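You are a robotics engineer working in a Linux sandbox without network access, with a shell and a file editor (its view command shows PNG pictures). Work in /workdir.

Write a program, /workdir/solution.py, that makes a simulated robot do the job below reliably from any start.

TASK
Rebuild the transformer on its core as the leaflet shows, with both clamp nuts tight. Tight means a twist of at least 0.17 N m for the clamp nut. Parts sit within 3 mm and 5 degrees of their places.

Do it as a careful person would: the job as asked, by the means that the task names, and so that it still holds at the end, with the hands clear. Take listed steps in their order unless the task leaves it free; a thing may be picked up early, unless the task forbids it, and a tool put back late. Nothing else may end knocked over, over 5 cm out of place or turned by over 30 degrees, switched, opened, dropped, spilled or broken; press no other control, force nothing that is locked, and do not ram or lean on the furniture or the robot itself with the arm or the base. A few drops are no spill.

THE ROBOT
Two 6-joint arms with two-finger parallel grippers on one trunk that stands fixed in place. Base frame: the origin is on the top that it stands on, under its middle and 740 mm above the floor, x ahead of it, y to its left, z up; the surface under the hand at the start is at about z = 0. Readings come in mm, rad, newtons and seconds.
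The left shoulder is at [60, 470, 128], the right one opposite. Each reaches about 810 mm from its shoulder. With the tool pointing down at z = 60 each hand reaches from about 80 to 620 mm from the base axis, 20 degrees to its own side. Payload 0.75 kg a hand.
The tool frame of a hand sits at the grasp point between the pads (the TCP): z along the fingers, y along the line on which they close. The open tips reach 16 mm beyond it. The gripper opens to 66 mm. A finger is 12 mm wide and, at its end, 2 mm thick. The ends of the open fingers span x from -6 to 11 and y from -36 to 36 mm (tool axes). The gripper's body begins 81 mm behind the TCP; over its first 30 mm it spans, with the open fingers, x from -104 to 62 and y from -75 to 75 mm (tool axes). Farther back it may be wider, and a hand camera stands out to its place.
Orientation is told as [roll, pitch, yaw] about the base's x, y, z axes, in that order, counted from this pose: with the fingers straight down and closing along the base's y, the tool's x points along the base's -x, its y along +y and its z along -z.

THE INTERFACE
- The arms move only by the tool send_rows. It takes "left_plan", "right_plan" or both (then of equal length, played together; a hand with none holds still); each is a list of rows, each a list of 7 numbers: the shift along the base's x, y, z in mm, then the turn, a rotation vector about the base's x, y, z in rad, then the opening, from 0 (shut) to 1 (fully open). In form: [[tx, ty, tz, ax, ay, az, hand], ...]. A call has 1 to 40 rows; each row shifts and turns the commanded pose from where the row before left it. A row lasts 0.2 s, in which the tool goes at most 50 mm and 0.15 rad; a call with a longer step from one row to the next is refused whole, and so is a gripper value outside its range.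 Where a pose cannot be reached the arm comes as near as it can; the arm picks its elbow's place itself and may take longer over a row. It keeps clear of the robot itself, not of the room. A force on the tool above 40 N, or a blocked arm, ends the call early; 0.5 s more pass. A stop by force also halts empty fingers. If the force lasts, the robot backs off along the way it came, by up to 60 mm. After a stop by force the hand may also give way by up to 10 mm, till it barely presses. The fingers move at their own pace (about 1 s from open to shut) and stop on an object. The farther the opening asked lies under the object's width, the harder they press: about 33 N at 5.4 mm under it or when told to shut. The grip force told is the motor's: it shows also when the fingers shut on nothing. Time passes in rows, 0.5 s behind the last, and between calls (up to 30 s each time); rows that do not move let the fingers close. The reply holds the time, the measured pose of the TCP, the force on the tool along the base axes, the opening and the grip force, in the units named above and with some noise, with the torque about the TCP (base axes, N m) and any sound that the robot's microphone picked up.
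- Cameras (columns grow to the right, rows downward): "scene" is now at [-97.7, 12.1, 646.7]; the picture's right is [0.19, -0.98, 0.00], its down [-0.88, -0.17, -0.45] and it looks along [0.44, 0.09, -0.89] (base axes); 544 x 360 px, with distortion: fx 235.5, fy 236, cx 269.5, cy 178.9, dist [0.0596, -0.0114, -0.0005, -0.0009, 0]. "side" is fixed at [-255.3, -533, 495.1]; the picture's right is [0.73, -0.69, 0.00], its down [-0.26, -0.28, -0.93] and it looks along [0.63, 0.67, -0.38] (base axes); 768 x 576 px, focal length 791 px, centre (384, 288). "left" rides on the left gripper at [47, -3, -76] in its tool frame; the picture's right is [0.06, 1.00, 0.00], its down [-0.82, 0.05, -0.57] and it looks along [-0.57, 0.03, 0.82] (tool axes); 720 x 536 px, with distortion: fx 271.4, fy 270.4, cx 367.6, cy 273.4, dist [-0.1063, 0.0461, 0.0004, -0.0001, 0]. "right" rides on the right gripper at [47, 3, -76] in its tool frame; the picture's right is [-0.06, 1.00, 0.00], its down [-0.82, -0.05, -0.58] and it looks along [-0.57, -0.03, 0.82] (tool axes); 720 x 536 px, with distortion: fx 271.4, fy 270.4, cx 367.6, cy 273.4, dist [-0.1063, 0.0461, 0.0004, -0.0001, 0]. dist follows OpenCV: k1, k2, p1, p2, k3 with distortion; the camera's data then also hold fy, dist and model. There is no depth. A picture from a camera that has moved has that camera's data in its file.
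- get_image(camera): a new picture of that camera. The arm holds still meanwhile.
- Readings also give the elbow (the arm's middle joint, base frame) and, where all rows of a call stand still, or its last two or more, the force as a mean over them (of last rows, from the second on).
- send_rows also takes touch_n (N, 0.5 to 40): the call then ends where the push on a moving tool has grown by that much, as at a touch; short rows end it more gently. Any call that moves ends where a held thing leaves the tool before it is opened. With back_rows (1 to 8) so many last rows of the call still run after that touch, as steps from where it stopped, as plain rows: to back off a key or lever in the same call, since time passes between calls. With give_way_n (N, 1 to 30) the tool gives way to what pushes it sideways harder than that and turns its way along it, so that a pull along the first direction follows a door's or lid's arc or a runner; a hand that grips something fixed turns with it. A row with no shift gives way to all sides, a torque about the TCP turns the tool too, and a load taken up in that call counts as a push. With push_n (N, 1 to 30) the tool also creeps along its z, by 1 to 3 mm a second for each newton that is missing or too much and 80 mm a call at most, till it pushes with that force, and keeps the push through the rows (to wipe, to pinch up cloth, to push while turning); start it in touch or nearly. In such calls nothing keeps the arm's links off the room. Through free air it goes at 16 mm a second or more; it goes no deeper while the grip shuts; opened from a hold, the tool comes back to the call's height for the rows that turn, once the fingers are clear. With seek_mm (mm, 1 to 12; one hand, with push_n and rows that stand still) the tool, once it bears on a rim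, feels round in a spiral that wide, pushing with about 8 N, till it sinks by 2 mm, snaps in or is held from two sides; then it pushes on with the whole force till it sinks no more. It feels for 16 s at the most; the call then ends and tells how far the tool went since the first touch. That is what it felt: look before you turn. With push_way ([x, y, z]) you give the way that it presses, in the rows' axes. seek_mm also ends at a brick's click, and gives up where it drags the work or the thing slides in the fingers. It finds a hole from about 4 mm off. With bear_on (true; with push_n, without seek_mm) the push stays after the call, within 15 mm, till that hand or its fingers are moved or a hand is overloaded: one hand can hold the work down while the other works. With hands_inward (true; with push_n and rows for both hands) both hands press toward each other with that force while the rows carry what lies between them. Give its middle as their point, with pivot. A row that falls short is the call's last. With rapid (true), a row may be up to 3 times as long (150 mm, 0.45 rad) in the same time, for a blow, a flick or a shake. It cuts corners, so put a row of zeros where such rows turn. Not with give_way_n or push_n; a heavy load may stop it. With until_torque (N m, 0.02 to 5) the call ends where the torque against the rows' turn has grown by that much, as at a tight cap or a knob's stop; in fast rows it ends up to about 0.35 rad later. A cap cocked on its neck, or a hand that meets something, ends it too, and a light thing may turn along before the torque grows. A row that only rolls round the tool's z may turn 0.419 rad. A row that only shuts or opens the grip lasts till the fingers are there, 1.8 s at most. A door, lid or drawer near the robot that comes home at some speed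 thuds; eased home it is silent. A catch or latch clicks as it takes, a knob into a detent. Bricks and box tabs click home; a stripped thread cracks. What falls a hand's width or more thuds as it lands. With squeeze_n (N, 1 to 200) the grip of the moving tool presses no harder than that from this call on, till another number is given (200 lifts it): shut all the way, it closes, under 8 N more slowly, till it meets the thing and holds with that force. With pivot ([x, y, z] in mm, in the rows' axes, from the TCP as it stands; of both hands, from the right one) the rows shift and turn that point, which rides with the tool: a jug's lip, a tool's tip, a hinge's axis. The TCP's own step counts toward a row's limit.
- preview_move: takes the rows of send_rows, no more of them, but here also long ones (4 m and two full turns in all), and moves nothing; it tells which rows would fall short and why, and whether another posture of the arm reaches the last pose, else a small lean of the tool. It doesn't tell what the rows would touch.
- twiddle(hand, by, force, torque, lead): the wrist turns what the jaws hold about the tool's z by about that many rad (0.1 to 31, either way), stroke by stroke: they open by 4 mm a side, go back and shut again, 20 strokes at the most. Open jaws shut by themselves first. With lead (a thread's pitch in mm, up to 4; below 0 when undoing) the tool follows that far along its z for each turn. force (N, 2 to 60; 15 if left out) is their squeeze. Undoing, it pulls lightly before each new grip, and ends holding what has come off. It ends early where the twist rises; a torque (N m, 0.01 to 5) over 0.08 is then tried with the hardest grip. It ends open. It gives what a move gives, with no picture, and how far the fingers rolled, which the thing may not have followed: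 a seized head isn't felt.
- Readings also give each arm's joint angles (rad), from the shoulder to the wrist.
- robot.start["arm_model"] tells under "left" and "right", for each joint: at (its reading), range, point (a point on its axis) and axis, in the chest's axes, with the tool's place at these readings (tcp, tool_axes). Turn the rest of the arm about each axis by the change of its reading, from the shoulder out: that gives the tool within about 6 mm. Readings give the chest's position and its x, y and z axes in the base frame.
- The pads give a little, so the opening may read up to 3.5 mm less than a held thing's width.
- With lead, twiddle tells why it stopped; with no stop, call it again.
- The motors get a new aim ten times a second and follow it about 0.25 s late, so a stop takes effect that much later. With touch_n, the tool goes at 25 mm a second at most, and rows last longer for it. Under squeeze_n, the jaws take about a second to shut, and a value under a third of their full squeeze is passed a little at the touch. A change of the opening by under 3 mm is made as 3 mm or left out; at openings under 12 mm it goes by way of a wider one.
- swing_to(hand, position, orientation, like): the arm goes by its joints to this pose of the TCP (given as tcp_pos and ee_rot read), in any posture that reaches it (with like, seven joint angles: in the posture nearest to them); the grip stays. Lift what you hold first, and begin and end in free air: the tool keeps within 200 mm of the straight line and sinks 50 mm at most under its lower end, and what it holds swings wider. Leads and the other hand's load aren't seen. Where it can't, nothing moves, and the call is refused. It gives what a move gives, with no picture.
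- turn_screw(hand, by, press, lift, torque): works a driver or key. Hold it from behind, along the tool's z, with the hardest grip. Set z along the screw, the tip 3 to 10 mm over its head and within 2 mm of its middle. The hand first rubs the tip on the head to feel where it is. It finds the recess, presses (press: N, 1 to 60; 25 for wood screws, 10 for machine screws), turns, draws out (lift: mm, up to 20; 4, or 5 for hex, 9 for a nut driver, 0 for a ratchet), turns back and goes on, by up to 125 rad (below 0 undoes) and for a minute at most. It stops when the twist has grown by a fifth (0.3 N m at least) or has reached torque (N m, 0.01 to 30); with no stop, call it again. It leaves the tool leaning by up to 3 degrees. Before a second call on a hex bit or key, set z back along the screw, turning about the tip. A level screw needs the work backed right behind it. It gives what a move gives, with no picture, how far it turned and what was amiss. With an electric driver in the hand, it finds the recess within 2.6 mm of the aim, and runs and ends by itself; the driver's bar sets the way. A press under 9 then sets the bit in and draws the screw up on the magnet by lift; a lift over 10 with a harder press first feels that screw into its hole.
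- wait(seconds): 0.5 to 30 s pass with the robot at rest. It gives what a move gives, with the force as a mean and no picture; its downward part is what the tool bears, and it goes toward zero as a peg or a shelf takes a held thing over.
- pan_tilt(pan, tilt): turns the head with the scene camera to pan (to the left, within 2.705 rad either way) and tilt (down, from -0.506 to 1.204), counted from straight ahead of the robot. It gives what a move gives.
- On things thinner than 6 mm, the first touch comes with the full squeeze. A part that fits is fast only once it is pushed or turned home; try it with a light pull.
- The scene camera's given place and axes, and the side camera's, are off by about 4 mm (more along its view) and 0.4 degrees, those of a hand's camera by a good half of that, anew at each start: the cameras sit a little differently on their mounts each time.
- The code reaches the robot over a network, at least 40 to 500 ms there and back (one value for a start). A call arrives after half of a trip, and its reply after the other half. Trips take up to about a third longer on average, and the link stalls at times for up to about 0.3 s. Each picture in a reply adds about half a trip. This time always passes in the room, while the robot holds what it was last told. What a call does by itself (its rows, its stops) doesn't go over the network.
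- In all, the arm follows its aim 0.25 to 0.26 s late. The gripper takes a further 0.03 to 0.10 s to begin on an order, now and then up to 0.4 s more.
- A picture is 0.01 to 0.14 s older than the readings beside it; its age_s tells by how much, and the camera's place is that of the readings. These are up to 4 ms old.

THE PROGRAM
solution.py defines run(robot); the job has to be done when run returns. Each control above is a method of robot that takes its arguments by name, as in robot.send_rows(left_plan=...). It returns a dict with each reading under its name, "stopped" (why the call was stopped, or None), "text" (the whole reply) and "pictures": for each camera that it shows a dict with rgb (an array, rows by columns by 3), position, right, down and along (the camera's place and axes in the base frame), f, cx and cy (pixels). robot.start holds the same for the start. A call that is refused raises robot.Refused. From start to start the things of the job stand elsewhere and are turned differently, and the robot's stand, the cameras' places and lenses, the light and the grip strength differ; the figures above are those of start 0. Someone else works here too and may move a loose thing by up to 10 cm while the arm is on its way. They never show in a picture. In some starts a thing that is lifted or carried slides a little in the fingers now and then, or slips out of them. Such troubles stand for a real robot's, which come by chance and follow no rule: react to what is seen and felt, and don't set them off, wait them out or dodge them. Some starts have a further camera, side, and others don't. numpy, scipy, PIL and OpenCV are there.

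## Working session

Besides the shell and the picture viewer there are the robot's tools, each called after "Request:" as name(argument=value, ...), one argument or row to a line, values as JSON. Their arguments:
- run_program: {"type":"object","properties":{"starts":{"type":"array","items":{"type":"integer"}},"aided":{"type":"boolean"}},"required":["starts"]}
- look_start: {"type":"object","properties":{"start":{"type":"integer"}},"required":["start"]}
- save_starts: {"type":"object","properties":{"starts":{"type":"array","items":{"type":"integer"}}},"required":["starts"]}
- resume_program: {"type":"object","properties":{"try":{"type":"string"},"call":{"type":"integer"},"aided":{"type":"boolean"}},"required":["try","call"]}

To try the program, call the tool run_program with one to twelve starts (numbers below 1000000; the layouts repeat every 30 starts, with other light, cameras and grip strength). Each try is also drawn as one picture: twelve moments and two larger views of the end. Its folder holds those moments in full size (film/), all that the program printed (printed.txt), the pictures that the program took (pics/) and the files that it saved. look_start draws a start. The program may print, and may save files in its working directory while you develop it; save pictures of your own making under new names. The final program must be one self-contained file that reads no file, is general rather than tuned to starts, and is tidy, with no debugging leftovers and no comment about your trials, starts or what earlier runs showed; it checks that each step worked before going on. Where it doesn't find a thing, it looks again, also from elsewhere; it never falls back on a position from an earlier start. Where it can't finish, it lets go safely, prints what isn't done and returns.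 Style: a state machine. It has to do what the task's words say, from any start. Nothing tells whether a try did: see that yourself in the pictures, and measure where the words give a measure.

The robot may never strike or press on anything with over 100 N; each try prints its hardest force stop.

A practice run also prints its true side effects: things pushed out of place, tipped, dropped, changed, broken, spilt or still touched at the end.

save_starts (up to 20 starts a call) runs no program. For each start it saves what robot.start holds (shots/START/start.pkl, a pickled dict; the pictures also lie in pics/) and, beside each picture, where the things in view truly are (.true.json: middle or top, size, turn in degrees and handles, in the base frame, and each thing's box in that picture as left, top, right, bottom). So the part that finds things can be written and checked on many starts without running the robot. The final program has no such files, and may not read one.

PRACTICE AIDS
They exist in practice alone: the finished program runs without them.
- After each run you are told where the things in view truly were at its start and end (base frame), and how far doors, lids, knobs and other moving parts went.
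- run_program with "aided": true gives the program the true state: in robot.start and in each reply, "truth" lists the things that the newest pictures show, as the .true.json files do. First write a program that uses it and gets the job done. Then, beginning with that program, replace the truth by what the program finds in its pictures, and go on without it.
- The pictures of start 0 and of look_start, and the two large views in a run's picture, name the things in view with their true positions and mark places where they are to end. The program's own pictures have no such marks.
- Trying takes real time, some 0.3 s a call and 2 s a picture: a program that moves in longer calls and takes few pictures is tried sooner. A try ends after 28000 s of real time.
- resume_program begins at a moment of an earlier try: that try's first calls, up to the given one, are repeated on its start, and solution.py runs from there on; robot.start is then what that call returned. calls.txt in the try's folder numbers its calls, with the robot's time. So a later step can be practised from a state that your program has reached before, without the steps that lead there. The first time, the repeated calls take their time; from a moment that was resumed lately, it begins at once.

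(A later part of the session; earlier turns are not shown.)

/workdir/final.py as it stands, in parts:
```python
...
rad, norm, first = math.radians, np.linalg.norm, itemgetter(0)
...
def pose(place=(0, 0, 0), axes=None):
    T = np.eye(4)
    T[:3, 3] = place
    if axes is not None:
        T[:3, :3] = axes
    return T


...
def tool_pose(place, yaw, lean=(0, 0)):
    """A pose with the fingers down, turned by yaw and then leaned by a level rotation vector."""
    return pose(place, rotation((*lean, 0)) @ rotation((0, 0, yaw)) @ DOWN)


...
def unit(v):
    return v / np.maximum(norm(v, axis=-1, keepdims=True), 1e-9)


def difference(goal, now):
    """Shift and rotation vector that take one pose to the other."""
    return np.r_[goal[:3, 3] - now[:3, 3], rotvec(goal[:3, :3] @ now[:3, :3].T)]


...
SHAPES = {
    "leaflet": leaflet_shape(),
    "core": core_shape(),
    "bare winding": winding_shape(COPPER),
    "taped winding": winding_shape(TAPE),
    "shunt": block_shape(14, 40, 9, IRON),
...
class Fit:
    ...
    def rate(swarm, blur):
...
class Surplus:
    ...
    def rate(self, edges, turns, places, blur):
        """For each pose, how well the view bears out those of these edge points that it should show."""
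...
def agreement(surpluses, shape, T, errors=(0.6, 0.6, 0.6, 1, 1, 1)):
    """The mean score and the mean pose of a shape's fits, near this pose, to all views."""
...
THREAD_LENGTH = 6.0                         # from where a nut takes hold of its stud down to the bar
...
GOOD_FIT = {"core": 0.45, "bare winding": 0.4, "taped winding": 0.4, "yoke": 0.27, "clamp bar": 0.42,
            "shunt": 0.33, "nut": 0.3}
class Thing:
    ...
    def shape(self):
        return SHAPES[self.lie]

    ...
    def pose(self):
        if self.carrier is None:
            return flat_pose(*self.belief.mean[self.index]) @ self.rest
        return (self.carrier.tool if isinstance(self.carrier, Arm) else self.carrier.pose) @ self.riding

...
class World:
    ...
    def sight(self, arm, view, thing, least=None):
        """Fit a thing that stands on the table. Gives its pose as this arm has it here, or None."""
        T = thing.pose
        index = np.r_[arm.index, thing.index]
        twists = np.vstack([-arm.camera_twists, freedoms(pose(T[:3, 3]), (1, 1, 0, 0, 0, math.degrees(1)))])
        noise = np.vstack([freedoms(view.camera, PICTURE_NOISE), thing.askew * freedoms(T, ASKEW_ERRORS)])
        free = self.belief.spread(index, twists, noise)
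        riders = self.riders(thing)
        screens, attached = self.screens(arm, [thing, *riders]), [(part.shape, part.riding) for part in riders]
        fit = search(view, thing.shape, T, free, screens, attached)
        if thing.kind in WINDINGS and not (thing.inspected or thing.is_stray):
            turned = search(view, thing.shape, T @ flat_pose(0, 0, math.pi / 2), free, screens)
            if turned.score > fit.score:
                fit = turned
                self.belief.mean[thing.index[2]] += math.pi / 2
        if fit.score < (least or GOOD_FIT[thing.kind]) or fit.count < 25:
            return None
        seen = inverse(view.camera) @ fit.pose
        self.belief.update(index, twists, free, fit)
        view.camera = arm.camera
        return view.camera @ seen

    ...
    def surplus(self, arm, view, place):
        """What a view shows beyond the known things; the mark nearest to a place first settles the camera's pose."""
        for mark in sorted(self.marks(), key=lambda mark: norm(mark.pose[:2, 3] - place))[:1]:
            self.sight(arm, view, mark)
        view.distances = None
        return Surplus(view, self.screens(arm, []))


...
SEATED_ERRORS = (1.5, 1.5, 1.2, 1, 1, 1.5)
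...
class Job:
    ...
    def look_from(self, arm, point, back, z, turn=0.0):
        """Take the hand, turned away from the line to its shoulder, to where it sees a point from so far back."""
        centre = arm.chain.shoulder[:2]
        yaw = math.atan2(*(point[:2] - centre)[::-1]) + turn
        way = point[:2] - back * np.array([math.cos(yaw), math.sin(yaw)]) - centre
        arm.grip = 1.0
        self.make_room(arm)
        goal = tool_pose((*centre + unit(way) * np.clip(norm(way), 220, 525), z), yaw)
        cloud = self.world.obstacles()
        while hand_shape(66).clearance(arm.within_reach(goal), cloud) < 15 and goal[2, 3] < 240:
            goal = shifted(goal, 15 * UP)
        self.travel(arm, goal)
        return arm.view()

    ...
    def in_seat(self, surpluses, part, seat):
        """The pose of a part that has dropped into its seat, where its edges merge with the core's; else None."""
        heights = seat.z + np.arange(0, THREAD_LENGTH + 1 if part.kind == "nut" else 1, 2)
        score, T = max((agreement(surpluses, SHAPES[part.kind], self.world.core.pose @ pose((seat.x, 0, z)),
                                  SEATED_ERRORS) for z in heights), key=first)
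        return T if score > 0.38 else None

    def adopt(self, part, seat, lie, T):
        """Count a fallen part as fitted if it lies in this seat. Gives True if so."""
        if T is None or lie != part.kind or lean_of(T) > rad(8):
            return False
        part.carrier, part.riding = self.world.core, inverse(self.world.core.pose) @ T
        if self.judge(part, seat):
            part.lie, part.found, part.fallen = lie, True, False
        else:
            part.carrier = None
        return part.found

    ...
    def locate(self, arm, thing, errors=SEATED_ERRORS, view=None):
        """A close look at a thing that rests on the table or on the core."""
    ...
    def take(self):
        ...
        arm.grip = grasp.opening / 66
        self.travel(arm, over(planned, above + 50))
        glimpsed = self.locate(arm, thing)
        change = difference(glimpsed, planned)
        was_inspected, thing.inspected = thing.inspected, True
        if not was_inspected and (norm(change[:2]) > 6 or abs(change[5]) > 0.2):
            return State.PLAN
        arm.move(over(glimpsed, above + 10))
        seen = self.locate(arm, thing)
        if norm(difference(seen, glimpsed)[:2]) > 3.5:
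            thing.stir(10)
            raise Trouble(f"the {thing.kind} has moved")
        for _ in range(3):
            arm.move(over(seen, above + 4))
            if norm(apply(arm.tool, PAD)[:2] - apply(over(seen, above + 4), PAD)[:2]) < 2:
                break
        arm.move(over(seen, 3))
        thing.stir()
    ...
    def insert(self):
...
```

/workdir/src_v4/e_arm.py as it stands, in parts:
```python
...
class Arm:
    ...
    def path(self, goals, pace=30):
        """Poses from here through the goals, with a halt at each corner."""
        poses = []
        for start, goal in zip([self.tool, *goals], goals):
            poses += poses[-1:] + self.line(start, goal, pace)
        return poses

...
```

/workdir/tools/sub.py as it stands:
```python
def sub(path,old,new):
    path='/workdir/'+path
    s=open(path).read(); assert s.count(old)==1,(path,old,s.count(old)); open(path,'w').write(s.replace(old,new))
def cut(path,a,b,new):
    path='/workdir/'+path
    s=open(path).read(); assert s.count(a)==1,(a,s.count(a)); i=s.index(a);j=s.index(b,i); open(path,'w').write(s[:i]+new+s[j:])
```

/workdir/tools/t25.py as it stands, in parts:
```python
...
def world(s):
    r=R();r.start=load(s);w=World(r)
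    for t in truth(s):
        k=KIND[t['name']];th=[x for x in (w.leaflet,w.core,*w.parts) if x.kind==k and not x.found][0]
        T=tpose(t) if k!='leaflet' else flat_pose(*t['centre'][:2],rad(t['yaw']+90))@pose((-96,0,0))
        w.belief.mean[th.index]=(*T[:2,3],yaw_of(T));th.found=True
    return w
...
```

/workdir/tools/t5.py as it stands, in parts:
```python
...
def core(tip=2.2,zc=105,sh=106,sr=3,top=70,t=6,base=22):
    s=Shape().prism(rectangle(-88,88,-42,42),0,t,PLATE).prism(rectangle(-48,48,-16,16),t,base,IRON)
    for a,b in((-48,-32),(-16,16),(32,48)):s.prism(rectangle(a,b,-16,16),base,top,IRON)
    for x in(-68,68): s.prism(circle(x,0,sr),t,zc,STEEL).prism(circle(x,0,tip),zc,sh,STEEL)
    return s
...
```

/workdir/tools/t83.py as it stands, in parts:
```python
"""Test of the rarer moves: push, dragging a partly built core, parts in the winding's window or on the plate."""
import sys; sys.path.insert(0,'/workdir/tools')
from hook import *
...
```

```bash
cd /workdir && cat src/g_plan.py
```

```text
# ---------------------------------------------------------------- planning

# A part's place on the core: x along the core, z of its underside, and the z at which it begins to go on.
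Seat = namedtuple("Seat", "kind x z entry")
SEATS = (Seat("bare winding", 0, 22.7, 70.7), Seat("shunt", -24, 41.7, 70.7), Seat("shunt", 24, 41.7, 70.7),
         Seat("taped winding", 0, 50.7, 70.7), Seat("yoke", 0, 70.7, 70.7), Seat("clamp bar", 0, 86.7, STUD_TOP),
         Seat("nut", -STUD_X, 96.7, STUD_TOP), Seat("nut", STUD_X, 96.7, STUD_TOP))

# Where the fingers can take each kind: x, y, height of their tips, yaw, width, cost.
# A part is fitted with a hold that costs nothing; the others only serve to bring it nearer.
WINDING_HOLDS = [(0, 0, 6, 0, 58, 0), (0, 23, 6, 0, 12, 1), (0, -23, 6, 0, 12, 1),
                 (24, 0, 6, QUARTER, 14, 1), (-24, 0, 6, QUARTER, 14, 1)]
HOLDS = {
    "core": [(0, 0, 28, 0, 32, 0)],
    "wound core": [(0, 0, 28, 0, 58, 0)],
    "bare winding": WINDING_HOLDS,
    "taped winding": WINDING_HOLDS,
    "yoke": [(0, 0, 4, 0, 32, 0), (14, 0, 4, 0, 32, 2), (-14, 0, 4, 0, 32, 2), (0, 0, 9, 0, 32, 2)],
    "clamp bar": [(x, 0, 2.5, 0, 24, abs(x) / 9) for x in (0, 18, -18, 36, -36)],
    "shunt": [(0, 0, 2.5, 0, 40, 0), *((0, y, 2.5, QUARTER, 14, 0.1 + abs(y) / 6) for y in (0, 13, -13))],
    "nut": [(0, 0, tip, yaw, 23.6, cost) for yaw in np.arange(6) * math.pi / 6 for tip, cost in ((3, 0), (8, 2))],
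    "yoke on edge": [(x, 0, 19, 0, 16, abs(x) / 7) for x in (0, 14, -14)],
    "clamp bar on edge": [(x, 0, 13, 0, 10, abs(x) / 9) for x in (0, 18, -18, 36, -36)],
    "shunt on edge": [(0, 0, 4, 0, 40, 1), *((0, y, 7, QUARTER, 9, abs(y) / 6) for y in (0, 13, -13))],
    "nut upside down": [(0, 0, tip, yaw, 23.6, cost) for yaw in np.arange(6) * math.pi / 6
                        for tip, cost in ((2.5, 0), (5, 2))],
    "nut on edge": [(-3.5, 0, 4, 0, 23.6, 0), (-3.5, 0, 8, 0, 23.6, 1), (0, 0, 11, QUARTER, 14, 2)],
    **{kind + " on edge": [(0, 0, 44, 0, 19, 0)] for kind in WINDINGS},
    **{kind + " on end": [(0, 0, 48, QUARTER, 19, 0)] for kind in WINDINGS},
}
# Turns that set a fallen part right. A block is tipped till it falls flat; a nut is turned by a quarter at a time.
TURNS = {
    "yoke on edge": [(0.75, 0, 0), (-0.75, 0, 0)],
    "clamp bar on edge": [(0.7, 0, 0), (-0.7, 0, 0)],
    "shunt on edge": [(0, 0.87, 0), (0, -0.87, 0)],
    "nut upside down": [QUARTER * np.array([math.sin(a), -math.cos(a), 0]) for a in np.arange(12) * math.pi / 6],
    "nut on edge": [(0, QUARTER, 0)],
    **{kind + " on edge": [(0.85, 0, 0), (-0.85, 0, 0)] for kind in WINDINGS},
    **{kind + " on end": [(0, 0.85, 0), (0, -0.85, 0)] for kind in WINDINGS},
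}
PAD = np.array([0, 0, 13.0])                # the middle of the pads in the tool's frame
TIP = 17.7
GRIP_POINT = np.array([0.8, 0, TIP])        # between the fingertips, near the axis that the wrist rolls about
WEIGHTS = {"bare winding": 3.0, "taped winding": 3.0, "yoke": 3.8, "clamp bar": 3.0}
NEAR_RADIUS, FAR_RADIUS = 290, 528          # the ring round a shoulder in which parts are fitted best
MOST_MISFIT = 17                            # how far outside that ring they still can be
MOST_LEAN, MOST_CANT = rad(55), rad(46)     # of the tool, and of the line on which its fingers close
RUN_UP, PUSH = 12, 32                       # how far the fingertips go before they touch a part, and with it
RELAY_COST = 2.5

Grasp = namedtuple("Grasp", "pose width opening cost fitting")
# One trip of a thing: to its seat (target in the core's frame), or, with no seat, to a target on the table.
Trip = namedtuple("Trip", "cost arm thing grasp target seat sliding", defaults=(None, False))


@lru_cache(maxsize=None)
def grasps(lie):
    """Tool poses in a thing's frame, upright and leaned about the line on which the fingers close."""
    found = []
    for x, y, tip, yaw, width, cost in HOLDS[lie]:
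        for half in (0, math.pi):
            for lean in (0, 12, -12, 24, -24, 36, -36, 46, -46):
                contact = tool_pose((x, y, tip + TIP - PAD[2] + abs(lean) / 15), yaw + half)
                G = contact @ pose(axes=rotation((0, rad(lean), 0))) @ pose(-PAD)
                opening = min(66, round(width) + (14 if width < 20 else 18))
                found.append(Grasp(G, width, opening, cost + (lean / 31) ** 2, cost == 0 and lean == 0))
    found += [grasp._replace(opening=round(grasp.width) + 8, cost=grasp.cost + 3, fitting=False)
              for grasp in found if grasp.width < 50]
    return sorted(found, key=lambda grasp: grasp.cost)


def fitting_grasps(kind):
    return [grasp for grasp in grasps(kind) if grasp.fitting]


def grasp_cost(grasp, T):
    """What a grasp costs on a thing at this pose, leaving the neighbours aside."""
    G = T @ grasp.pose
    upright = G[2, 2] < -math.cos(MOST_LEAN) and abs(G[2, 1]) < math.sin(MOST_CANT)
    clear = upright and hand_shape(grasp.opening).lowest(G) > 0.5
    return grasp.cost + (lean_of(G) / rad(31)) ** 2 if clear else math.inf


def approach(arm, T):
    """Poses of the tool on its way down to a pose and up from it."""
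    return [arm.within_reach(P) for P in (T, backed(T, 30), backed(T, 60), shifted(T, 75 * UP), shifted(T, 110 * UP))]


def hand_gap(arm, T, opening, cloud):
    gap = hand_shape(opening).clearance(T, cloud)
    return gap if gap < 0 else min(hand_shape(opening).clearance(P, cloud) for P in approach(arm, T))


def effort(arm, T, opening, cloud, weight, rise=12, margin=10):
    """What it costs to work at a tool pose, coming from above; infinite if the hand can't get there."""
    strain = arm.strain(shifted(T, rise * UP), weight)
    if strain == math.inf or hand_shape(0).lowest(T) < 0.5:
        return math.inf
    gap = hand_gap(arm, T, opening, cloud)
    return math.inf if gap < 1.5 else strain + 4 * max(0, 1 - gap / margin) ** 2


def cheapest(options):
    """The option whose first entry is lowest, or None if there is no finite one."""
    return min((option for option in options if option and option[0] < math.inf), key=first, default=None)


class Planner:
    """Chooses arms, grasps and the places where one arm leaves a part for the other."""

    def __init__(self, world):
        self.world = world

    def choose(self, seats, slack):
        """The next trip: fallen parts come first, then the core's place, slack nuts and the first open seat."""
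        core, strays = self.world.core, self.world.strays()
        if strays:
            return next(filter(None, map(self.rescue_trip, strays)), None)
        trip = self.slide_trip(core) if self.misfit(core, [core.pose])[0] > MOST_MISFIT else None
        return trip or (self.nut_trip(slack[0]) if slack else self.seat_trip(seats[0]))

    def takes(self, thing, arms=None, choice=None, lifting=True, without=()):
        """(cost, arm, grasp) for each way to take a thing where it lies, cheapest first."""
        ways, cloud, weight = [], self.world.obstacles([thing, *without]), lifting * WEIGHTS.get(thing.kind, 0)
        choice = choice or grasps("wound core" if self.world.riders(thing) else thing.lie)
        ranked = sorted(((grasp_cost(grasp, thing.pose), grasp) for grasp in choice), key=first)
        for arm in arms or self.world.arms:
            for least, grasp in ranked:
                if least == math.inf or sum(cost < least for cost, way, _ in ways if way is arm) >= 4:
                    break
                ways.append((least + effort(arm, thing.pose @ grasp.pose, grasp.opening, cloud, weight), arm, grasp))
        return sorted((way for way in ways if way[0] < math.inf), key=first)

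    def fitting(self, arm, G, opening, seat, cloud):
        """(cost, pose on the core) for the best way round to seat a part that is held with the tool at G."""
        yaws = np.arange(8) * math.pi / 4 if seat.kind == "nut" else (0, math.pi)
        targets = [flat_pose(seat.x, 0, yaw, seat.z) for yaw in yaws]
        return cheapest((3 * effort(arm, self.world.core.pose @ target @ G, opening, cloud, WEIGHTS.get(seat.kind, 0),
                                    seat.entry - seat.z + 10, 3), target) for target in targets)

    def seat_trip(self, seat):
        """The trip that brings a part straight to this seat, or else nearer to the arm that can seat it."""
        world, trips = self.world, []
        parts = [part for part in world.parts if part.kind == seat.kind and part.found and not part.seat]
        riders = sorted((part for part in parts if part.carrier), key=lambda part: abs(part.riding[0, 3] - seat.x))
        parts = riders[:1] or parts
        upright = fitting_grasps(seat.kind)
        cloud = world.obstacles()
        fits = [(self.fitting(arm, upright[0].pose, upright[0].opening, seat, cloud), arm) for arm in world.arms]
        fits = {arm: fit[0] for fit, arm in fits if fit}
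        for part in parts if fits else ():
            for cost, arm, grasp in self.takes(part, list(fits), upright):
                trips.append(Trip(cost + fits[arm], arm, part, grasp, None, seat))
        builder = min(fits, key=fits.get, default=None)
        if builder and all(trip.cost > RELAY_COST + fits[builder] for trip in trips):
            relays = (self.relay(part, builder) or self.slide_trip(part) for part in parts)
            trips += [trip._replace(cost=trip.cost + RELAY_COST + fits[builder]) for trip in relays if trip]
        return cheapest(trips) or cheapest(map(self.freeing_trip, parts))

    def nut_trip(self, nut):
        """The trip to a nut that is on its stud but not yet tight."""
        takes = self.takes(nut, choice=fitting_grasps("nut"))
        return cheapest(Trip(cost, arm, nut, grasp, flat_pose(nut.seat.x, 0, 0, nut.seat.z), nut.seat)
                        for cost, arm, grasp in takes)

    def free_spots(self, part, cloud, arms):
        """(cost, pose) for the best places to put a part down where these arms reach it with ease."""
        spots = GRID[56:-56:8, 40:-80:8].reshape(-1, 2)
        room = cKDTree(cloud[:, :2]).query(spots)[0] - abs(part.shape.corners[:, 1]).max()
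        costs = (np.maximum(70 - room, 0) / 45) ** 2 + norm(spots - part.pose[:2, 3], axis=1) / 3000
        for arm in arms:
            costs += (np.maximum(abs(norm(spots - arm.chain.shoulder[:2], axis=1) - 420) - 80, 0) / 70) ** 2
        return [(costs[k], flat_pose(*spots[k], yaw)) for k in np.argsort(costs)[:40]
                for yaw in np.arange(12) * math.pi / 6]

    def relay(self, part, taker, reserved=(), takes=None, retakes=None):
        """A trip to a free place on the table where the taker can pick the part up."""
        cloud, weight = np.vstack([self.world.obstacles([part]), *reserved]), WEIGHTS.get(part.kind, 0)
        work = lambda arm, T, grasp: effort(arm, T @ grasp.pose, grasp.opening, cloud, weight, margin=20)
        best = None
        for cost, arm, grasp in (takes or self.takes(part))[:4]:
            for more, T in self.free_spots(part, cloud, (arm, taker)):
                if best and best.cost < cost + more + 0.3:
                    break
                total = cost + more + work(arm, T, grasp)
                if total < math.inf and part.shape.clearance(T, cloud) > 14:
                    total += min(work(taker, T, retake) for retake in (retakes or fitting_grasps(part.lie))[:4])
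                    best = cheapest([Trip(total, arm, part, grasp, T), best])
        return best

    def turning_grasps(self, part, tilt):
        return [grasp for grasp in grasps(part.lie) if (tilt @ grasp.pose)[2, 2] < -0.63]

    def turn_trip(self, part, tilt):
        """The trip that puts a part down with this tilt."""
        cloud, weight, best = self.world.obstacles([part]), WEIGHTS.get(part.kind, 0), None
        for cost, arm, grasp in self.takes(part, choice=self.turning_grasps(part, tilt))[:4]:
            for more, T in self.free_spots(part, cloud, [arm]):
                if best and best.cost < cost + more + 0.3:
                    break
                total = cost + more + effort(arm, T @ tilt @ grasp.pose, grasp.opening, cloud, weight, margin=25)
                if total < math.inf and part.shape.clearance(T @ tilt, cloud) > 35:
                    best = cheapest([Trip(total, arm, part, grasp, T @ tilt), best])
        return best

    def rescue_trip(self, part):
        """The trip that turns a fallen part toward its right side, or lays it flat where it is easy to take."""
        tilts = [part.shape.tipped(turn) for turn in TURNS.get(part.lie, ())]
        retakes = tilts and self.turning_grasps(part, tilts[0])
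        turn = cheapest(self.turn_trip(part, tilt) for tilt in tilts)
        if turn and turn.cost < 3 * RELAY_COST:
            return turn
        relay = cheapest(self.relay(part, arm, retakes=retakes) for arm in self.world.arms)
        trip = cheapest([turn, relay and relay._replace(cost=relay.cost + 2 * RELAY_COST)])
        return trip or (None if part.askew else self.slide_trip(part)) or self.freeing_trip(part)

    def freeing_trip(self, part):
        """The trip that makes room round a part which no grasp reaches."""
        if part.askew:
            return self.push_trip(part) or self.clearing_trip(part)
        return self.clearing_trip(part) or self.push_trip(part)

    def clearing_trip(self, part):
        """The trip that moves away a neighbour which keeps the hands from a part."""
        world, options = self.world, []
        movable = {other: other.cloud for other in world.lying() if other is not part}
        riders = world.riders(world.core)
        if part.shape.lowest(part.pose) < 3:
            movable[world.core] = np.vstack([thing.cloud for thing in (world.core, *riders)])
        for cost, arm, grasp in self.takes(part, without=[*movable, *(riders if world.core in movable else ())]):
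            T = part.pose @ grasp.pose
            blocking = [thing for thing, cloud in movable.items() if hand_gap(arm, T, grasp.opening, cloud) < 4]
            room = np.vstack([apply(P, hand_shape(grasp.opening).cloud) for P in approach(arm, T)])
            options.append((cost + 4 * len(blocking) + 4 * (world.core in blocking), arm, blocking, room))
        for _, arm, blocking, room in sorted(options, key=first):
            for thing in blocking:
                trip = self.slide_trip(thing, part, room) if thing is world.core else self.relay(thing, arm, [room])
                if trip:
                    return trip
        return None

    def push_trip(self, part):
        """The trip that pushes a part out of a corner with the tips of the shut fingers."""
        T, cloud, strokes, best = part.pose, self.world.obstacles([part]), [], None
        for way in np.c_[circle(0, 0, 1, 16), np.zeros(16)] @ rotation(yaw_of(self.world.core.pose) * UP).T:
            gaps = [part.shape.clearance(shifted(T, share * PUSH * way + 3 * UP), cloud) for share in (0, 0.3, 0.6, 1)]
            for offset in (0, 6, -6, 14, -14, 50, -50) if min(gaps) > min(gaps[0], 2) - 1 else ():
                behind = apply(T, part.shape.middle) + offset * np.cross(UP, way) - 200 * way
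                distance = cast([(part.shape, T)], behind, way[None])[0][0]
                if distance < math.inf:
                    strokes.append((5 + abs(offset) / 20 - gaps[-1] / 10, behind + (distance - RUN_UP) * way, way))
        leans = [(0, 0), *circle(0, 0, 0.4, 8), *circle(0, 0, 0.8, 8)]
        options = [(cost + (norm(lean) / rad(31)) ** 2, start, way, lean) for cost, start, way in strokes
                   for lean in leans]
        crowded = np.vstack([cloud, part.cloud])
        for (cost, start, way, lean), arm, yaw in product(sorted(options, key=first), self.world.arms, range(4)):
            if best and best.cost < cost + 2:
                break
            G = tool_pose(start, math.atan2(way[1], way[0]) + yaw * QUARTER, lean) @ pose(-GRIP_POINT)
            shift = (RUN_UP + PUSH) * way
            total = cost + effort(arm, G, 0, crowded, 0)
            if total < math.inf:
                total += max(effort(arm, shifted(G, share * shift), 0, cloud, 0) for share in (0.33, 0.67, 1))
                touch = Grasp(inverse(T) @ G, 0, 0, 0, False)
                best = cheapest([Trip(total, arm, part, touch, shifted(T, shift), sliding=True), best])
        return best

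    def misfit(self, thing, poses):
        """For poses of a thing, how far its middle, or the worst of the core's studs, is outside the arms' rings."""
        places = [(x, 0, 0) for x in ((-STUD_X, 0, STUD_X) if thing.kind == "core" else (0,))]
        points = np.array([apply(T, places)[:, :2] for T in poses])
        radii = np.array([norm(points - arm.chain.shoulder[:2], axis=2) for arm in self.world.arms])
        return np.maximum(radii - FAR_RADIUS, NEAR_RADIUS - radii).min(0).max(1)

    def slide_trip(self, thing, neighbour=None, room=None):
        """Drag a heavy thing to where the arms can work on it, clear of the room that a neighbour needs.

        If other parts lie in its way, the trip is for one of them.
        """
        world, start, riders = self.world, thing.pose, self.world.riders(thing)
        shifts = np.arange(-160, 161, 8)
        steps = np.stack(np.meshgrid(shifts, shifts, (0, 0.2, -0.2, 0.4, -0.4)), -1).reshape(-1, 3)
        moved = lambda step: stepped(start, np.array([*step[:2], 0, 0, 0, step[2]]))
        misfit = self.misfit(thing, [moved(step) for step in steps])
        rank = (norm(steps[:, :2], axis=1) / 45) ** 2 + 2 * abs(steps[:, 2]) + (np.maximum(misfit, 0) / 8) ** 2
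        rank[(misfit > MOST_MISFIT / 2) | (norm(steps[:, :2], axis=1) < 10)] = math.inf
        cloud, takes = world.obstacles([thing, *riders]), self.takes(thing, lifting=False)
        movable = [part for part in world.lying() if part not in (thing, neighbour)]
        fixed = cKDTree(world.obstacles([thing, *movable, *riders]))
        gap = lambda points: fixed.query(points, distance_upper_bound=10)[0].min()
        least = min(10, gap(thing.cloud))
        best = None
        for k in np.argsort(rank)[:600 if takes else 0]:
            if rank[k] >= (best[0] if best else math.inf):
                break
            if neighbour and thing.shape.clearance(moved(steps[k]), room) < 10:
                continue
            swept = np.vstack([apply(moved(steps[k] * share), thing.shape.cloud)
                               for share in np.linspace(0, 1.15, 7)[1:]])
            if gap(swept) < least:
                continue
            blocking = [part for part in movable if part.shape.clearance(part.pose, swept) < 8]
            for cost, arm, grasp in takes[:4]:
                cost += rank[k] + 4 * len(blocking) + max(
                    effort(arm, moved(steps[k] * share) @ grasp.pose, grasp.opening, cloud, 0) for share in (0.5, 1))
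                trip = Trip(cost, arm, thing, grasp, moved(steps[k]), sliding=True)
                best = cheapest([(cost, trip, blocking, swept), best])
        if best is None:
            return None
        _, trip, blocking, swept = best
        return self.relay(blocking[0], trip.arm, [swept]) if blocking else trip
```

```bash
cd /workdir && cp -r src src_v7 && cat > /tmp/fix.py <<'EOF'
import sys; sys.path.insert(0,'/workdir/tools')
from sub import sub, cut
cut('src/h_job.py','''        heights = seat.z + np.arange(0, THREAD_LENGTH + 1''','''    def adopt(''','''        shape, heights = SHAPES[part.kind], seat.z + np.arange(0, THREAD_LENGTH + 1 if part.kind == "nut" else 1, 2)
        score, T = max((agreement(surpluses, shape, self.world.core.pose @ pose((seat.x, 0, z)), SEATED_ERRORS)
                        for z in heights), key=first)
        rating = np.mean([surplus.rate(shape.creases, T[None, :3, :3], T[None, :3, 3], 1.5) for surplus in surpluses])
        return T if score > 0.48 and rating > 0.025 else None

''')
sub('src/h_job.py','''            part.lie, part.found, part.fallen = lie, True, False
        else:''','''            part.lie, part.found, part.fallen, self.shaken = lie, True, False, True
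        else:''')
sub('src/h_job.py','''        seen = self.locate(arm, thing)
        if norm(difference(seen, glimpsed)''','''        seen = self.locate(arm, thing) if grasp.width else glimpsed
        if norm(difference(seen, glimpsed)''')
sub('src/g_plan.py','self.world.arms, range(4)):','self.world.arms, (1, 2, 3)):')
sub('src/f_world.py','''        if fit.score < (least or GOOD_FIT[thing.kind]) or fit.count < 25:''','''        if fit.score < (least or GOOD_FIT[thing.kind]) * (0.6 if thing.askew else 1) or fit.count < 25:''')
sub('src/h_job.py','''        goal = tool_pose((*centre + unit(way) * np.clip(norm(way), 220, 525), z), yaw)
''','''        x, y = centre + unit(way) * np.clip(norm(way), 220, 525)
        goal = tool_pose((max(x, 80), y, z), yaw)
''')
EOF
python /tmp/fix.py && tools/build.sh && cp final.py solution.py && cat tools/t83.py tools/t81.py tools/hook.py
```

```text
  2313  14270 115946 final.py
"""Test of the rarer moves: push, dragging a partly built core, parts in the winding's window or on the plate."""
import sys; sys.path.insert(0,'/workdir/tools')
from hook import *
import hook,builtins
def run(robot):
    rng=np.random.default_rng(int(abs(robot.start['left_tcp_pos'][0]*1000+robot.start['right_tcp_pos'][1]*77))+2)
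    todo=dict(push=int(rng.integers(8)),drag=int(rng.integers(1,8)),window=int(rng.integers(1,3)),plate=int(rng.choice([6,7])))
    todo['plate2']=3-todo['window']
    carry,choose=Job.carry,Planner.choose
    def due(k,n):
        if todo.get(k)==n:del todo[k];return True
    def c(job):
        arm,part,seat,w=job.trip.arm,job.trip.thing,job.trip.seat,job.world;n=SEATS.index(seat);G_=inverse(part.riding);cloud=w.obstacles([part])
        h=w.parts[1];opts=[]
        if due('window',n):
            what='window'
            opts=[h.pose@flat_pose(0,0,k*QUARTER+rng.normal()*.1,24)@pose((0,rng.uniform(6,10),0)) for k in rng.permutation(4)]
        elif due('plate',n) or due('plate2',n):
            what='plate'
            opts=[w.core.pose@flat_pose(rng.choice([-1,1])*rng.uniform(35,80),rng.choice([-1,1])*rng.uniform(25,42),rng.uniform(0,6.3),z) for z in np.linspace(14,110,300)]
        for T in opts:
            if effort(arm,T@G_,job.trip.grasp.opening,cloud,0)<4 and part.shape.clearance(T,cloud)>3:
                job.travel(arm,shifted(T@G_,40*UP));arm.move(shifted(T@G_,10*UP));arm.move(T@G_);arm.open(job.trip.grasp.opening)
                raise Trouble('DROP %s over %s from %.0f'%(part.kind,what,T[2,3]))
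        return carry(job)
    def ch(P,seats,slack):
        w=P.world;n=8-len(seats)
        if not w.strays() and due('push',n):
            t=P.push_trip([p for p in w.lying() if p.kind==seats[0].kind][0]);both('FORCED PUSH',bool(t))
            if t:return t
        if not w.strays() and due('drag',n):
            for side in rng.permutation([1,-1]):
                t=P.slide_trip(w.core,w.leaflet,apply(w.core.pose,[(x,side*20,3) for x in range(-80,81,10)]));both('FORCED DRAG',n,t and t.thing.kind)
                if t and t.thing is w.core:return t
        return choose(P,seats,slack)
    Job.carry=c;Planner.choose=ch
    drive(robot,patch=quick)
"""Recovery test: lets go of parts over the core or over loose parts, as a slip would."""
import sys; sys.path.insert(0,'/workdir/tools')
from hook import *
import hook,builtins
def run(robot):
    rng=np.random.default_rng(int(abs(robot.start['left_tcp_pos'][0]*1000+robot.start['right_tcp_pos'][1]*77))+1)
    todo={SEATS[k] for k in rng.choice(8,4,replace=False)};carry=Job.carry
    def c(job):
        arm,part,seat,w=job.trip.arm,job.trip.thing,job.trip.seat,job.world
        if seat not in todo:return carry(job)
        todo.remove(seat);mode=rng.random()
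        hosts=[h for h in w.lying() if h.kind!='nut' and arm.strain(tool_pose((*h.pose[:2,3],90),0))<2]
        if mode<.25:
            carry(job);what='seat'
        else:
            host=hosts[rng.integers(len(hosts))] if hosts and mode<.55 else w.core;what=host.kind
            size=abs(host.shape.corners[:,:2]).max(0)*(0.8 if host is w.core else 0.6)
            xy=apply(host.pose,(*(rng.uniform(-1,1,2)*size),0))
            z=(118 if part.kind!='nut' else 122) if host is w.core else rng.choice([35,60])
            job.travel(arm,arm.within_reach(flat_pose(*xy[:2],yaw_of(part.pose),z)@inverse(part.riding)))
        arm.open(66)
        raise Trouble('DROP %s over %s'%(part.kind,what))
    Job.carry=c
    drive(robot,patch=quick)
"""Development wrapper: logs, overlays and checkpoints round the job."""
import lib,time
from lib import *
np.set_printoptions(suppress=True,linewidth=200,precision=2)
import builtins
DEV=[]
def print(*a,**k):
    if not DEV:DEV.append(open('dev.txt','w'))
    builtins.print(*a,file=DEV[0],flush=True)
def both(*a,**k):
    print('!!',*a);builtins.print('c%d'%G['robot'].n,*a)
lib.print=both
K=np.array([1,1,1,57.3,57.3,57.3])
G=dict(n=0,robot=None,job=None,t0=time.time())
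NAME={id(s):k for k,s in SHAPES.items()}
_search=lib.search
def search(view,shape,T,free,others=(),attached=(),**k):
    f=_search(view,shape,T,free,others,attached,**k);G['n']+=1
    name=NAME.get(id(shape)) or [k for k,s in SHAPES.items() if s.edges.shape==shape.edges.shape and s.solids[0][1]==shape.solids[0][1]+0] or 'fingers'
    if not isinstance(name,str):name=name[0]
    cv2.imwrite('v%03d_%s.jpg'%(G['n'],name.replace(' ','')),draw(view,[f]))
    pickle.dump((G['n'],G['robot'].n,name,view.camera,T,free,[(NAME.get(id(s),s),P) for s,P in others],[(NAME.get(id(s),s),P) for s,P in attached],f.pose,f.score),G['fits']);G['fits'].flush()
    print('    v%03d c%d %s s%.2f n%d chi%.0f'%(G['n'],G['robot'].n,name,f.score,f.count,f.amounts@f.amounts),(difference(f.pose,T)*K).round(1))
    return f
lib.search=search
def wrapm(cls,name,after):
    fn=getattr(cls,name)
    def w(self,*a,**k):
        n=G['robot'].n;r=fn(self,*a,**k);after(self,r,G['robot'].n-n,*a,**k);return r
    setattr(cls,name,w)
F=lambda a:np.round(a.reply[a.side+'_force']).astype(int)
wrapm(Arm,'move',lambda a,r,n,*g,**k:print('    move',g[-1][:3,3].round().astype(int),'err',(difference(g[-1],a.tool)*K).round(1),'F',F(a),[e for e in extra(a.reply) if 'so far' not in e] or ''))
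wrapm(Arm,'nudge',lambda a,r,n,g,p,*x,**k:print('    nudge',r,n,'calls',(apply(g,p)-apply(a.tool,p)).round(2),(difference(g,a.tool)*K)[3:].round(1)))
def tr(a):
    t=a.reply.get('truth') or []
    return ' '.join('%s %d/%d/%d'%(x['name'][-3:],x['centre'][2],x['yaw'],x['tilt']) for x in t if x['name'][-3:] in('nut','ore','bar') and x['centre'][2]>20)
wrapm(Job,'regrip',lambda j,r,n,a,nut,*x:print('    nut on core',j.on_core(nut)[:3,3].round(2),'gap %.2f'%nut.gap))
def off(a):
    j=G['job'];p=j.world.load(a)
    return (difference(j.on_core(p),j.trip.target)*K).round(1) if p and j.trip.seat and j.trip.target is not None else a.tool[:3,3].round(1)
wrapm(Arm,'dip',lambda a,r,n,d:print('    dip %.1f'%r,off(a),'F',F(a)))
wrapm(Arm,'roll',lambda a,r,n,*x,**k:print('    roll',np.round(x,2),'STOP' if r else '','at %.2f'%a.rolled,a.tool[:3,3].round(1),'F',F(a),'tw %.2f lead %.3f'%(a.twist,abs(a.chain.solve(a.aim)[5]-a.q[5])),tr(a),'op',a.opening,[e for e in extra(a.reply) if 'so far' not in e and 'stopped in' not in e] or ''))
wrapm(Arm,'press',lambda a,r,n,f:print('    press',n,'calls',a.tool[:3,3].round(1),'F',F(a),'lead',((a.chain.solve(a.aim)-a.q)*1000).round(),'tilt',np.degrees(a.tool[2,:2]).round(1)))
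wrapm(Arm,'close',lambda a,r,n,w:print('    closed',r,a.opening,a.reply[a.side+'_finger_force']))
wrapm(Job,'look_at_work',lambda j,r,n,a:print('    part vs seat',off(a)))
wrapm(Job,'judge',lambda j,r,n,p,s:print('    judge',p.kind,r,(difference(p.riding if p.carrier is j.world.core else j.on_core(p),flat_pose(s.x,0,0,s.z))*K)[:3].round(1)))
_scan=lib.scan
def scan(S,kind,place,B):
    t0=time.time();r=_scan(S,kind,place,B);G['n']+=1;m=apply(r[2],SHAPES[r[1]].middle);j=G['job']
    ims=[]
    for s in S[::2]:
        p=s.view.project(m).astype(int);lo=np.clip(p-110,0,s.view.size-220);ims.append(draw(s.view,[Outline(s.view,SHAPES[r[1]],r[2],s.bodies)],1.5,(*lo,220,220)))
    cv2.imwrite('v%03d_scan.jpg'%G['n'],np.hstack(ims))
    T=[t for a in j.world.arms for t in (a.reply.get('truth') or []) if KIND.get(t['name'])==kind]
    t=min(T,key=lambda t:norm(m-t['centre'])) if T else None
    both('scan v%03d'%G['n'],kind,np.round(place).astype(int),'->',r[1],'%.3f'%r[0],m.round().astype(int),'tilt %.0f'%np.degrees(lean_of(r[2])),'truth',t and (t['centre'],t['tilt']))
    return r
lib.scan=scan
def quick(job):
    def run_nut(self):
        _, arm, nut, _, _, seat, _ = self.trip
        arm.roll(ROLL_LIMIT-arm.rolled,until_torque=0.1);self.regrip(arm,nut,-ROLL_LIMIT-arm.rolled,3.3);arm.roll(2.8,until_torque=0.1);nut.tight=True;nut.gap=0;arm.relax()
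        return self.let_go(nut.on_stud)
    Job.run_nut=run_nut;Nut.is_high=False;lib.MOST_TROUBLES=16
def attach(job,robot):
    job.world.robot=robot
    for a in job.world.arms:a.robot=robot
def drive(robot,resume=None,until=None,patch=None):
    robot=G['robot']=Log(robot);G['fits']=open('fits.pkl','wb')
    if resume:
        job,robot.n=pickle.load(open('/workdir/runs/%s.pkl'%resume,'rb'));attach(job,robot)
        for t in (job.world.leaflet,job.world.core,*job.world.parts):t.__dict__.pop('shape',0);t.__dict__.setdefault('lie',t.kind);t.__dict__.setdefault('fallen',False);t.__dict__.setdefault('tight',False);t.__dict__.setdefault('rest',np.eye(4));t.__dict__.setdefault('searched',[]);t.__dict__.setdefault('last_seen',np.zeros(2))
        for k,v in dict(trips=0,reviews=0,shaken=False).items():job.__dict__.setdefault(k,v)
        for a in job.world.arms:a.read(robot.start);a.__dict__.setdefault('free_trim',np.zeros(6));a.roll_sign=np.sign(a.chain.axes[5]@a.chain.tool[:3,2])
    else: job=Job(robot)
    G['job']=job
    if patch:patch(job)
    while job.state is not State.END and not (until and until(job)):
        t=job.trip
        if job.state.name not in('PLAN',):
            attach(job,None)
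            st=job.world.stand;pickle.dump((job,robot.n),open('ck%d_%s.pkl'%(robot.n,job.state.name),'wb'));attach(job,robot)
        print('==',job.state.name,'call',robot.n,'%.0fs'%(time.time()-G['t0']),'t=%.0f'%max(a.reply['t'] for a in job.world.arms),(t.arm.side,t.thing.lie,'slide'*t.sliding,t.thing.pose[:2,3].round(),'lean %.0f'%np.degrees(lean_of(t.thing.pose@t.grasp.pose)),'askew'*bool(t.thing.askew),'w%d/%d'%(t.grasp.width,t.grasp.opening),'seat' if t.seat else t.target[:2,3].round(),'%.1f'%t.cost) if job.state.name=='TAKE' else '')
        job.advance()
    job.report();builtins.print('real %.0f s'%(time.time()-G['t0']))
    return job
def nyaw(j):
    arm=j.trip.arm;S=j.core_seen@pose((j.trip.seat.x,0,104));T=arm.reply.get('truth') or []
    ny=[t['yaw'] for t in T if 'nut' in t['name'] and norm(np.array(t['centre'])-S[:3,3])<25];c=[t['yaw'] for t in T if 'core' in t['name']]
    return (ny[0]-c[0]+720)%360 if ny and c else -1
def wander(j):
    return apply(inverse(j.trip.arm.tool),(j.core_seen@j.trip.thing.on_stud)[:3,3])[0]-GRIP_POINT[0]
_roll=Arm.roll;G['rolls']=[]
def roll(a,*x,**k):
    j=G['job'];r0=a.rolled;r=_roll(a,*x,**k)
    if j.state.name in('TIGHTEN','RUN_NUT') and k.get('pace'):G['rolls'].append('%d:%.2f'%(nyaw(j),a.twist)+('S%.0f'%np.degrees(a.rolled-r0) if r else ''))
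    return r
Arm.roll=roll
def stroke(j,r,n,a,nut,*x):
    print('  STROKE',a.side,'sq%.0f'%a.reply[a.side+'_finger_force'],x or 'pressed',' '.join(G['rolls']),'w%.1f'%wander(j),'z%.1f'%apply(inverse(j.core_seen),apply(a.tool,GRIP_POINT))[2],'%d calls'%n);G['rolls'].clear()
wrapm(Job,'turn_to',stroke)
wrapm(Job,'turn_pressed',stroke)
```

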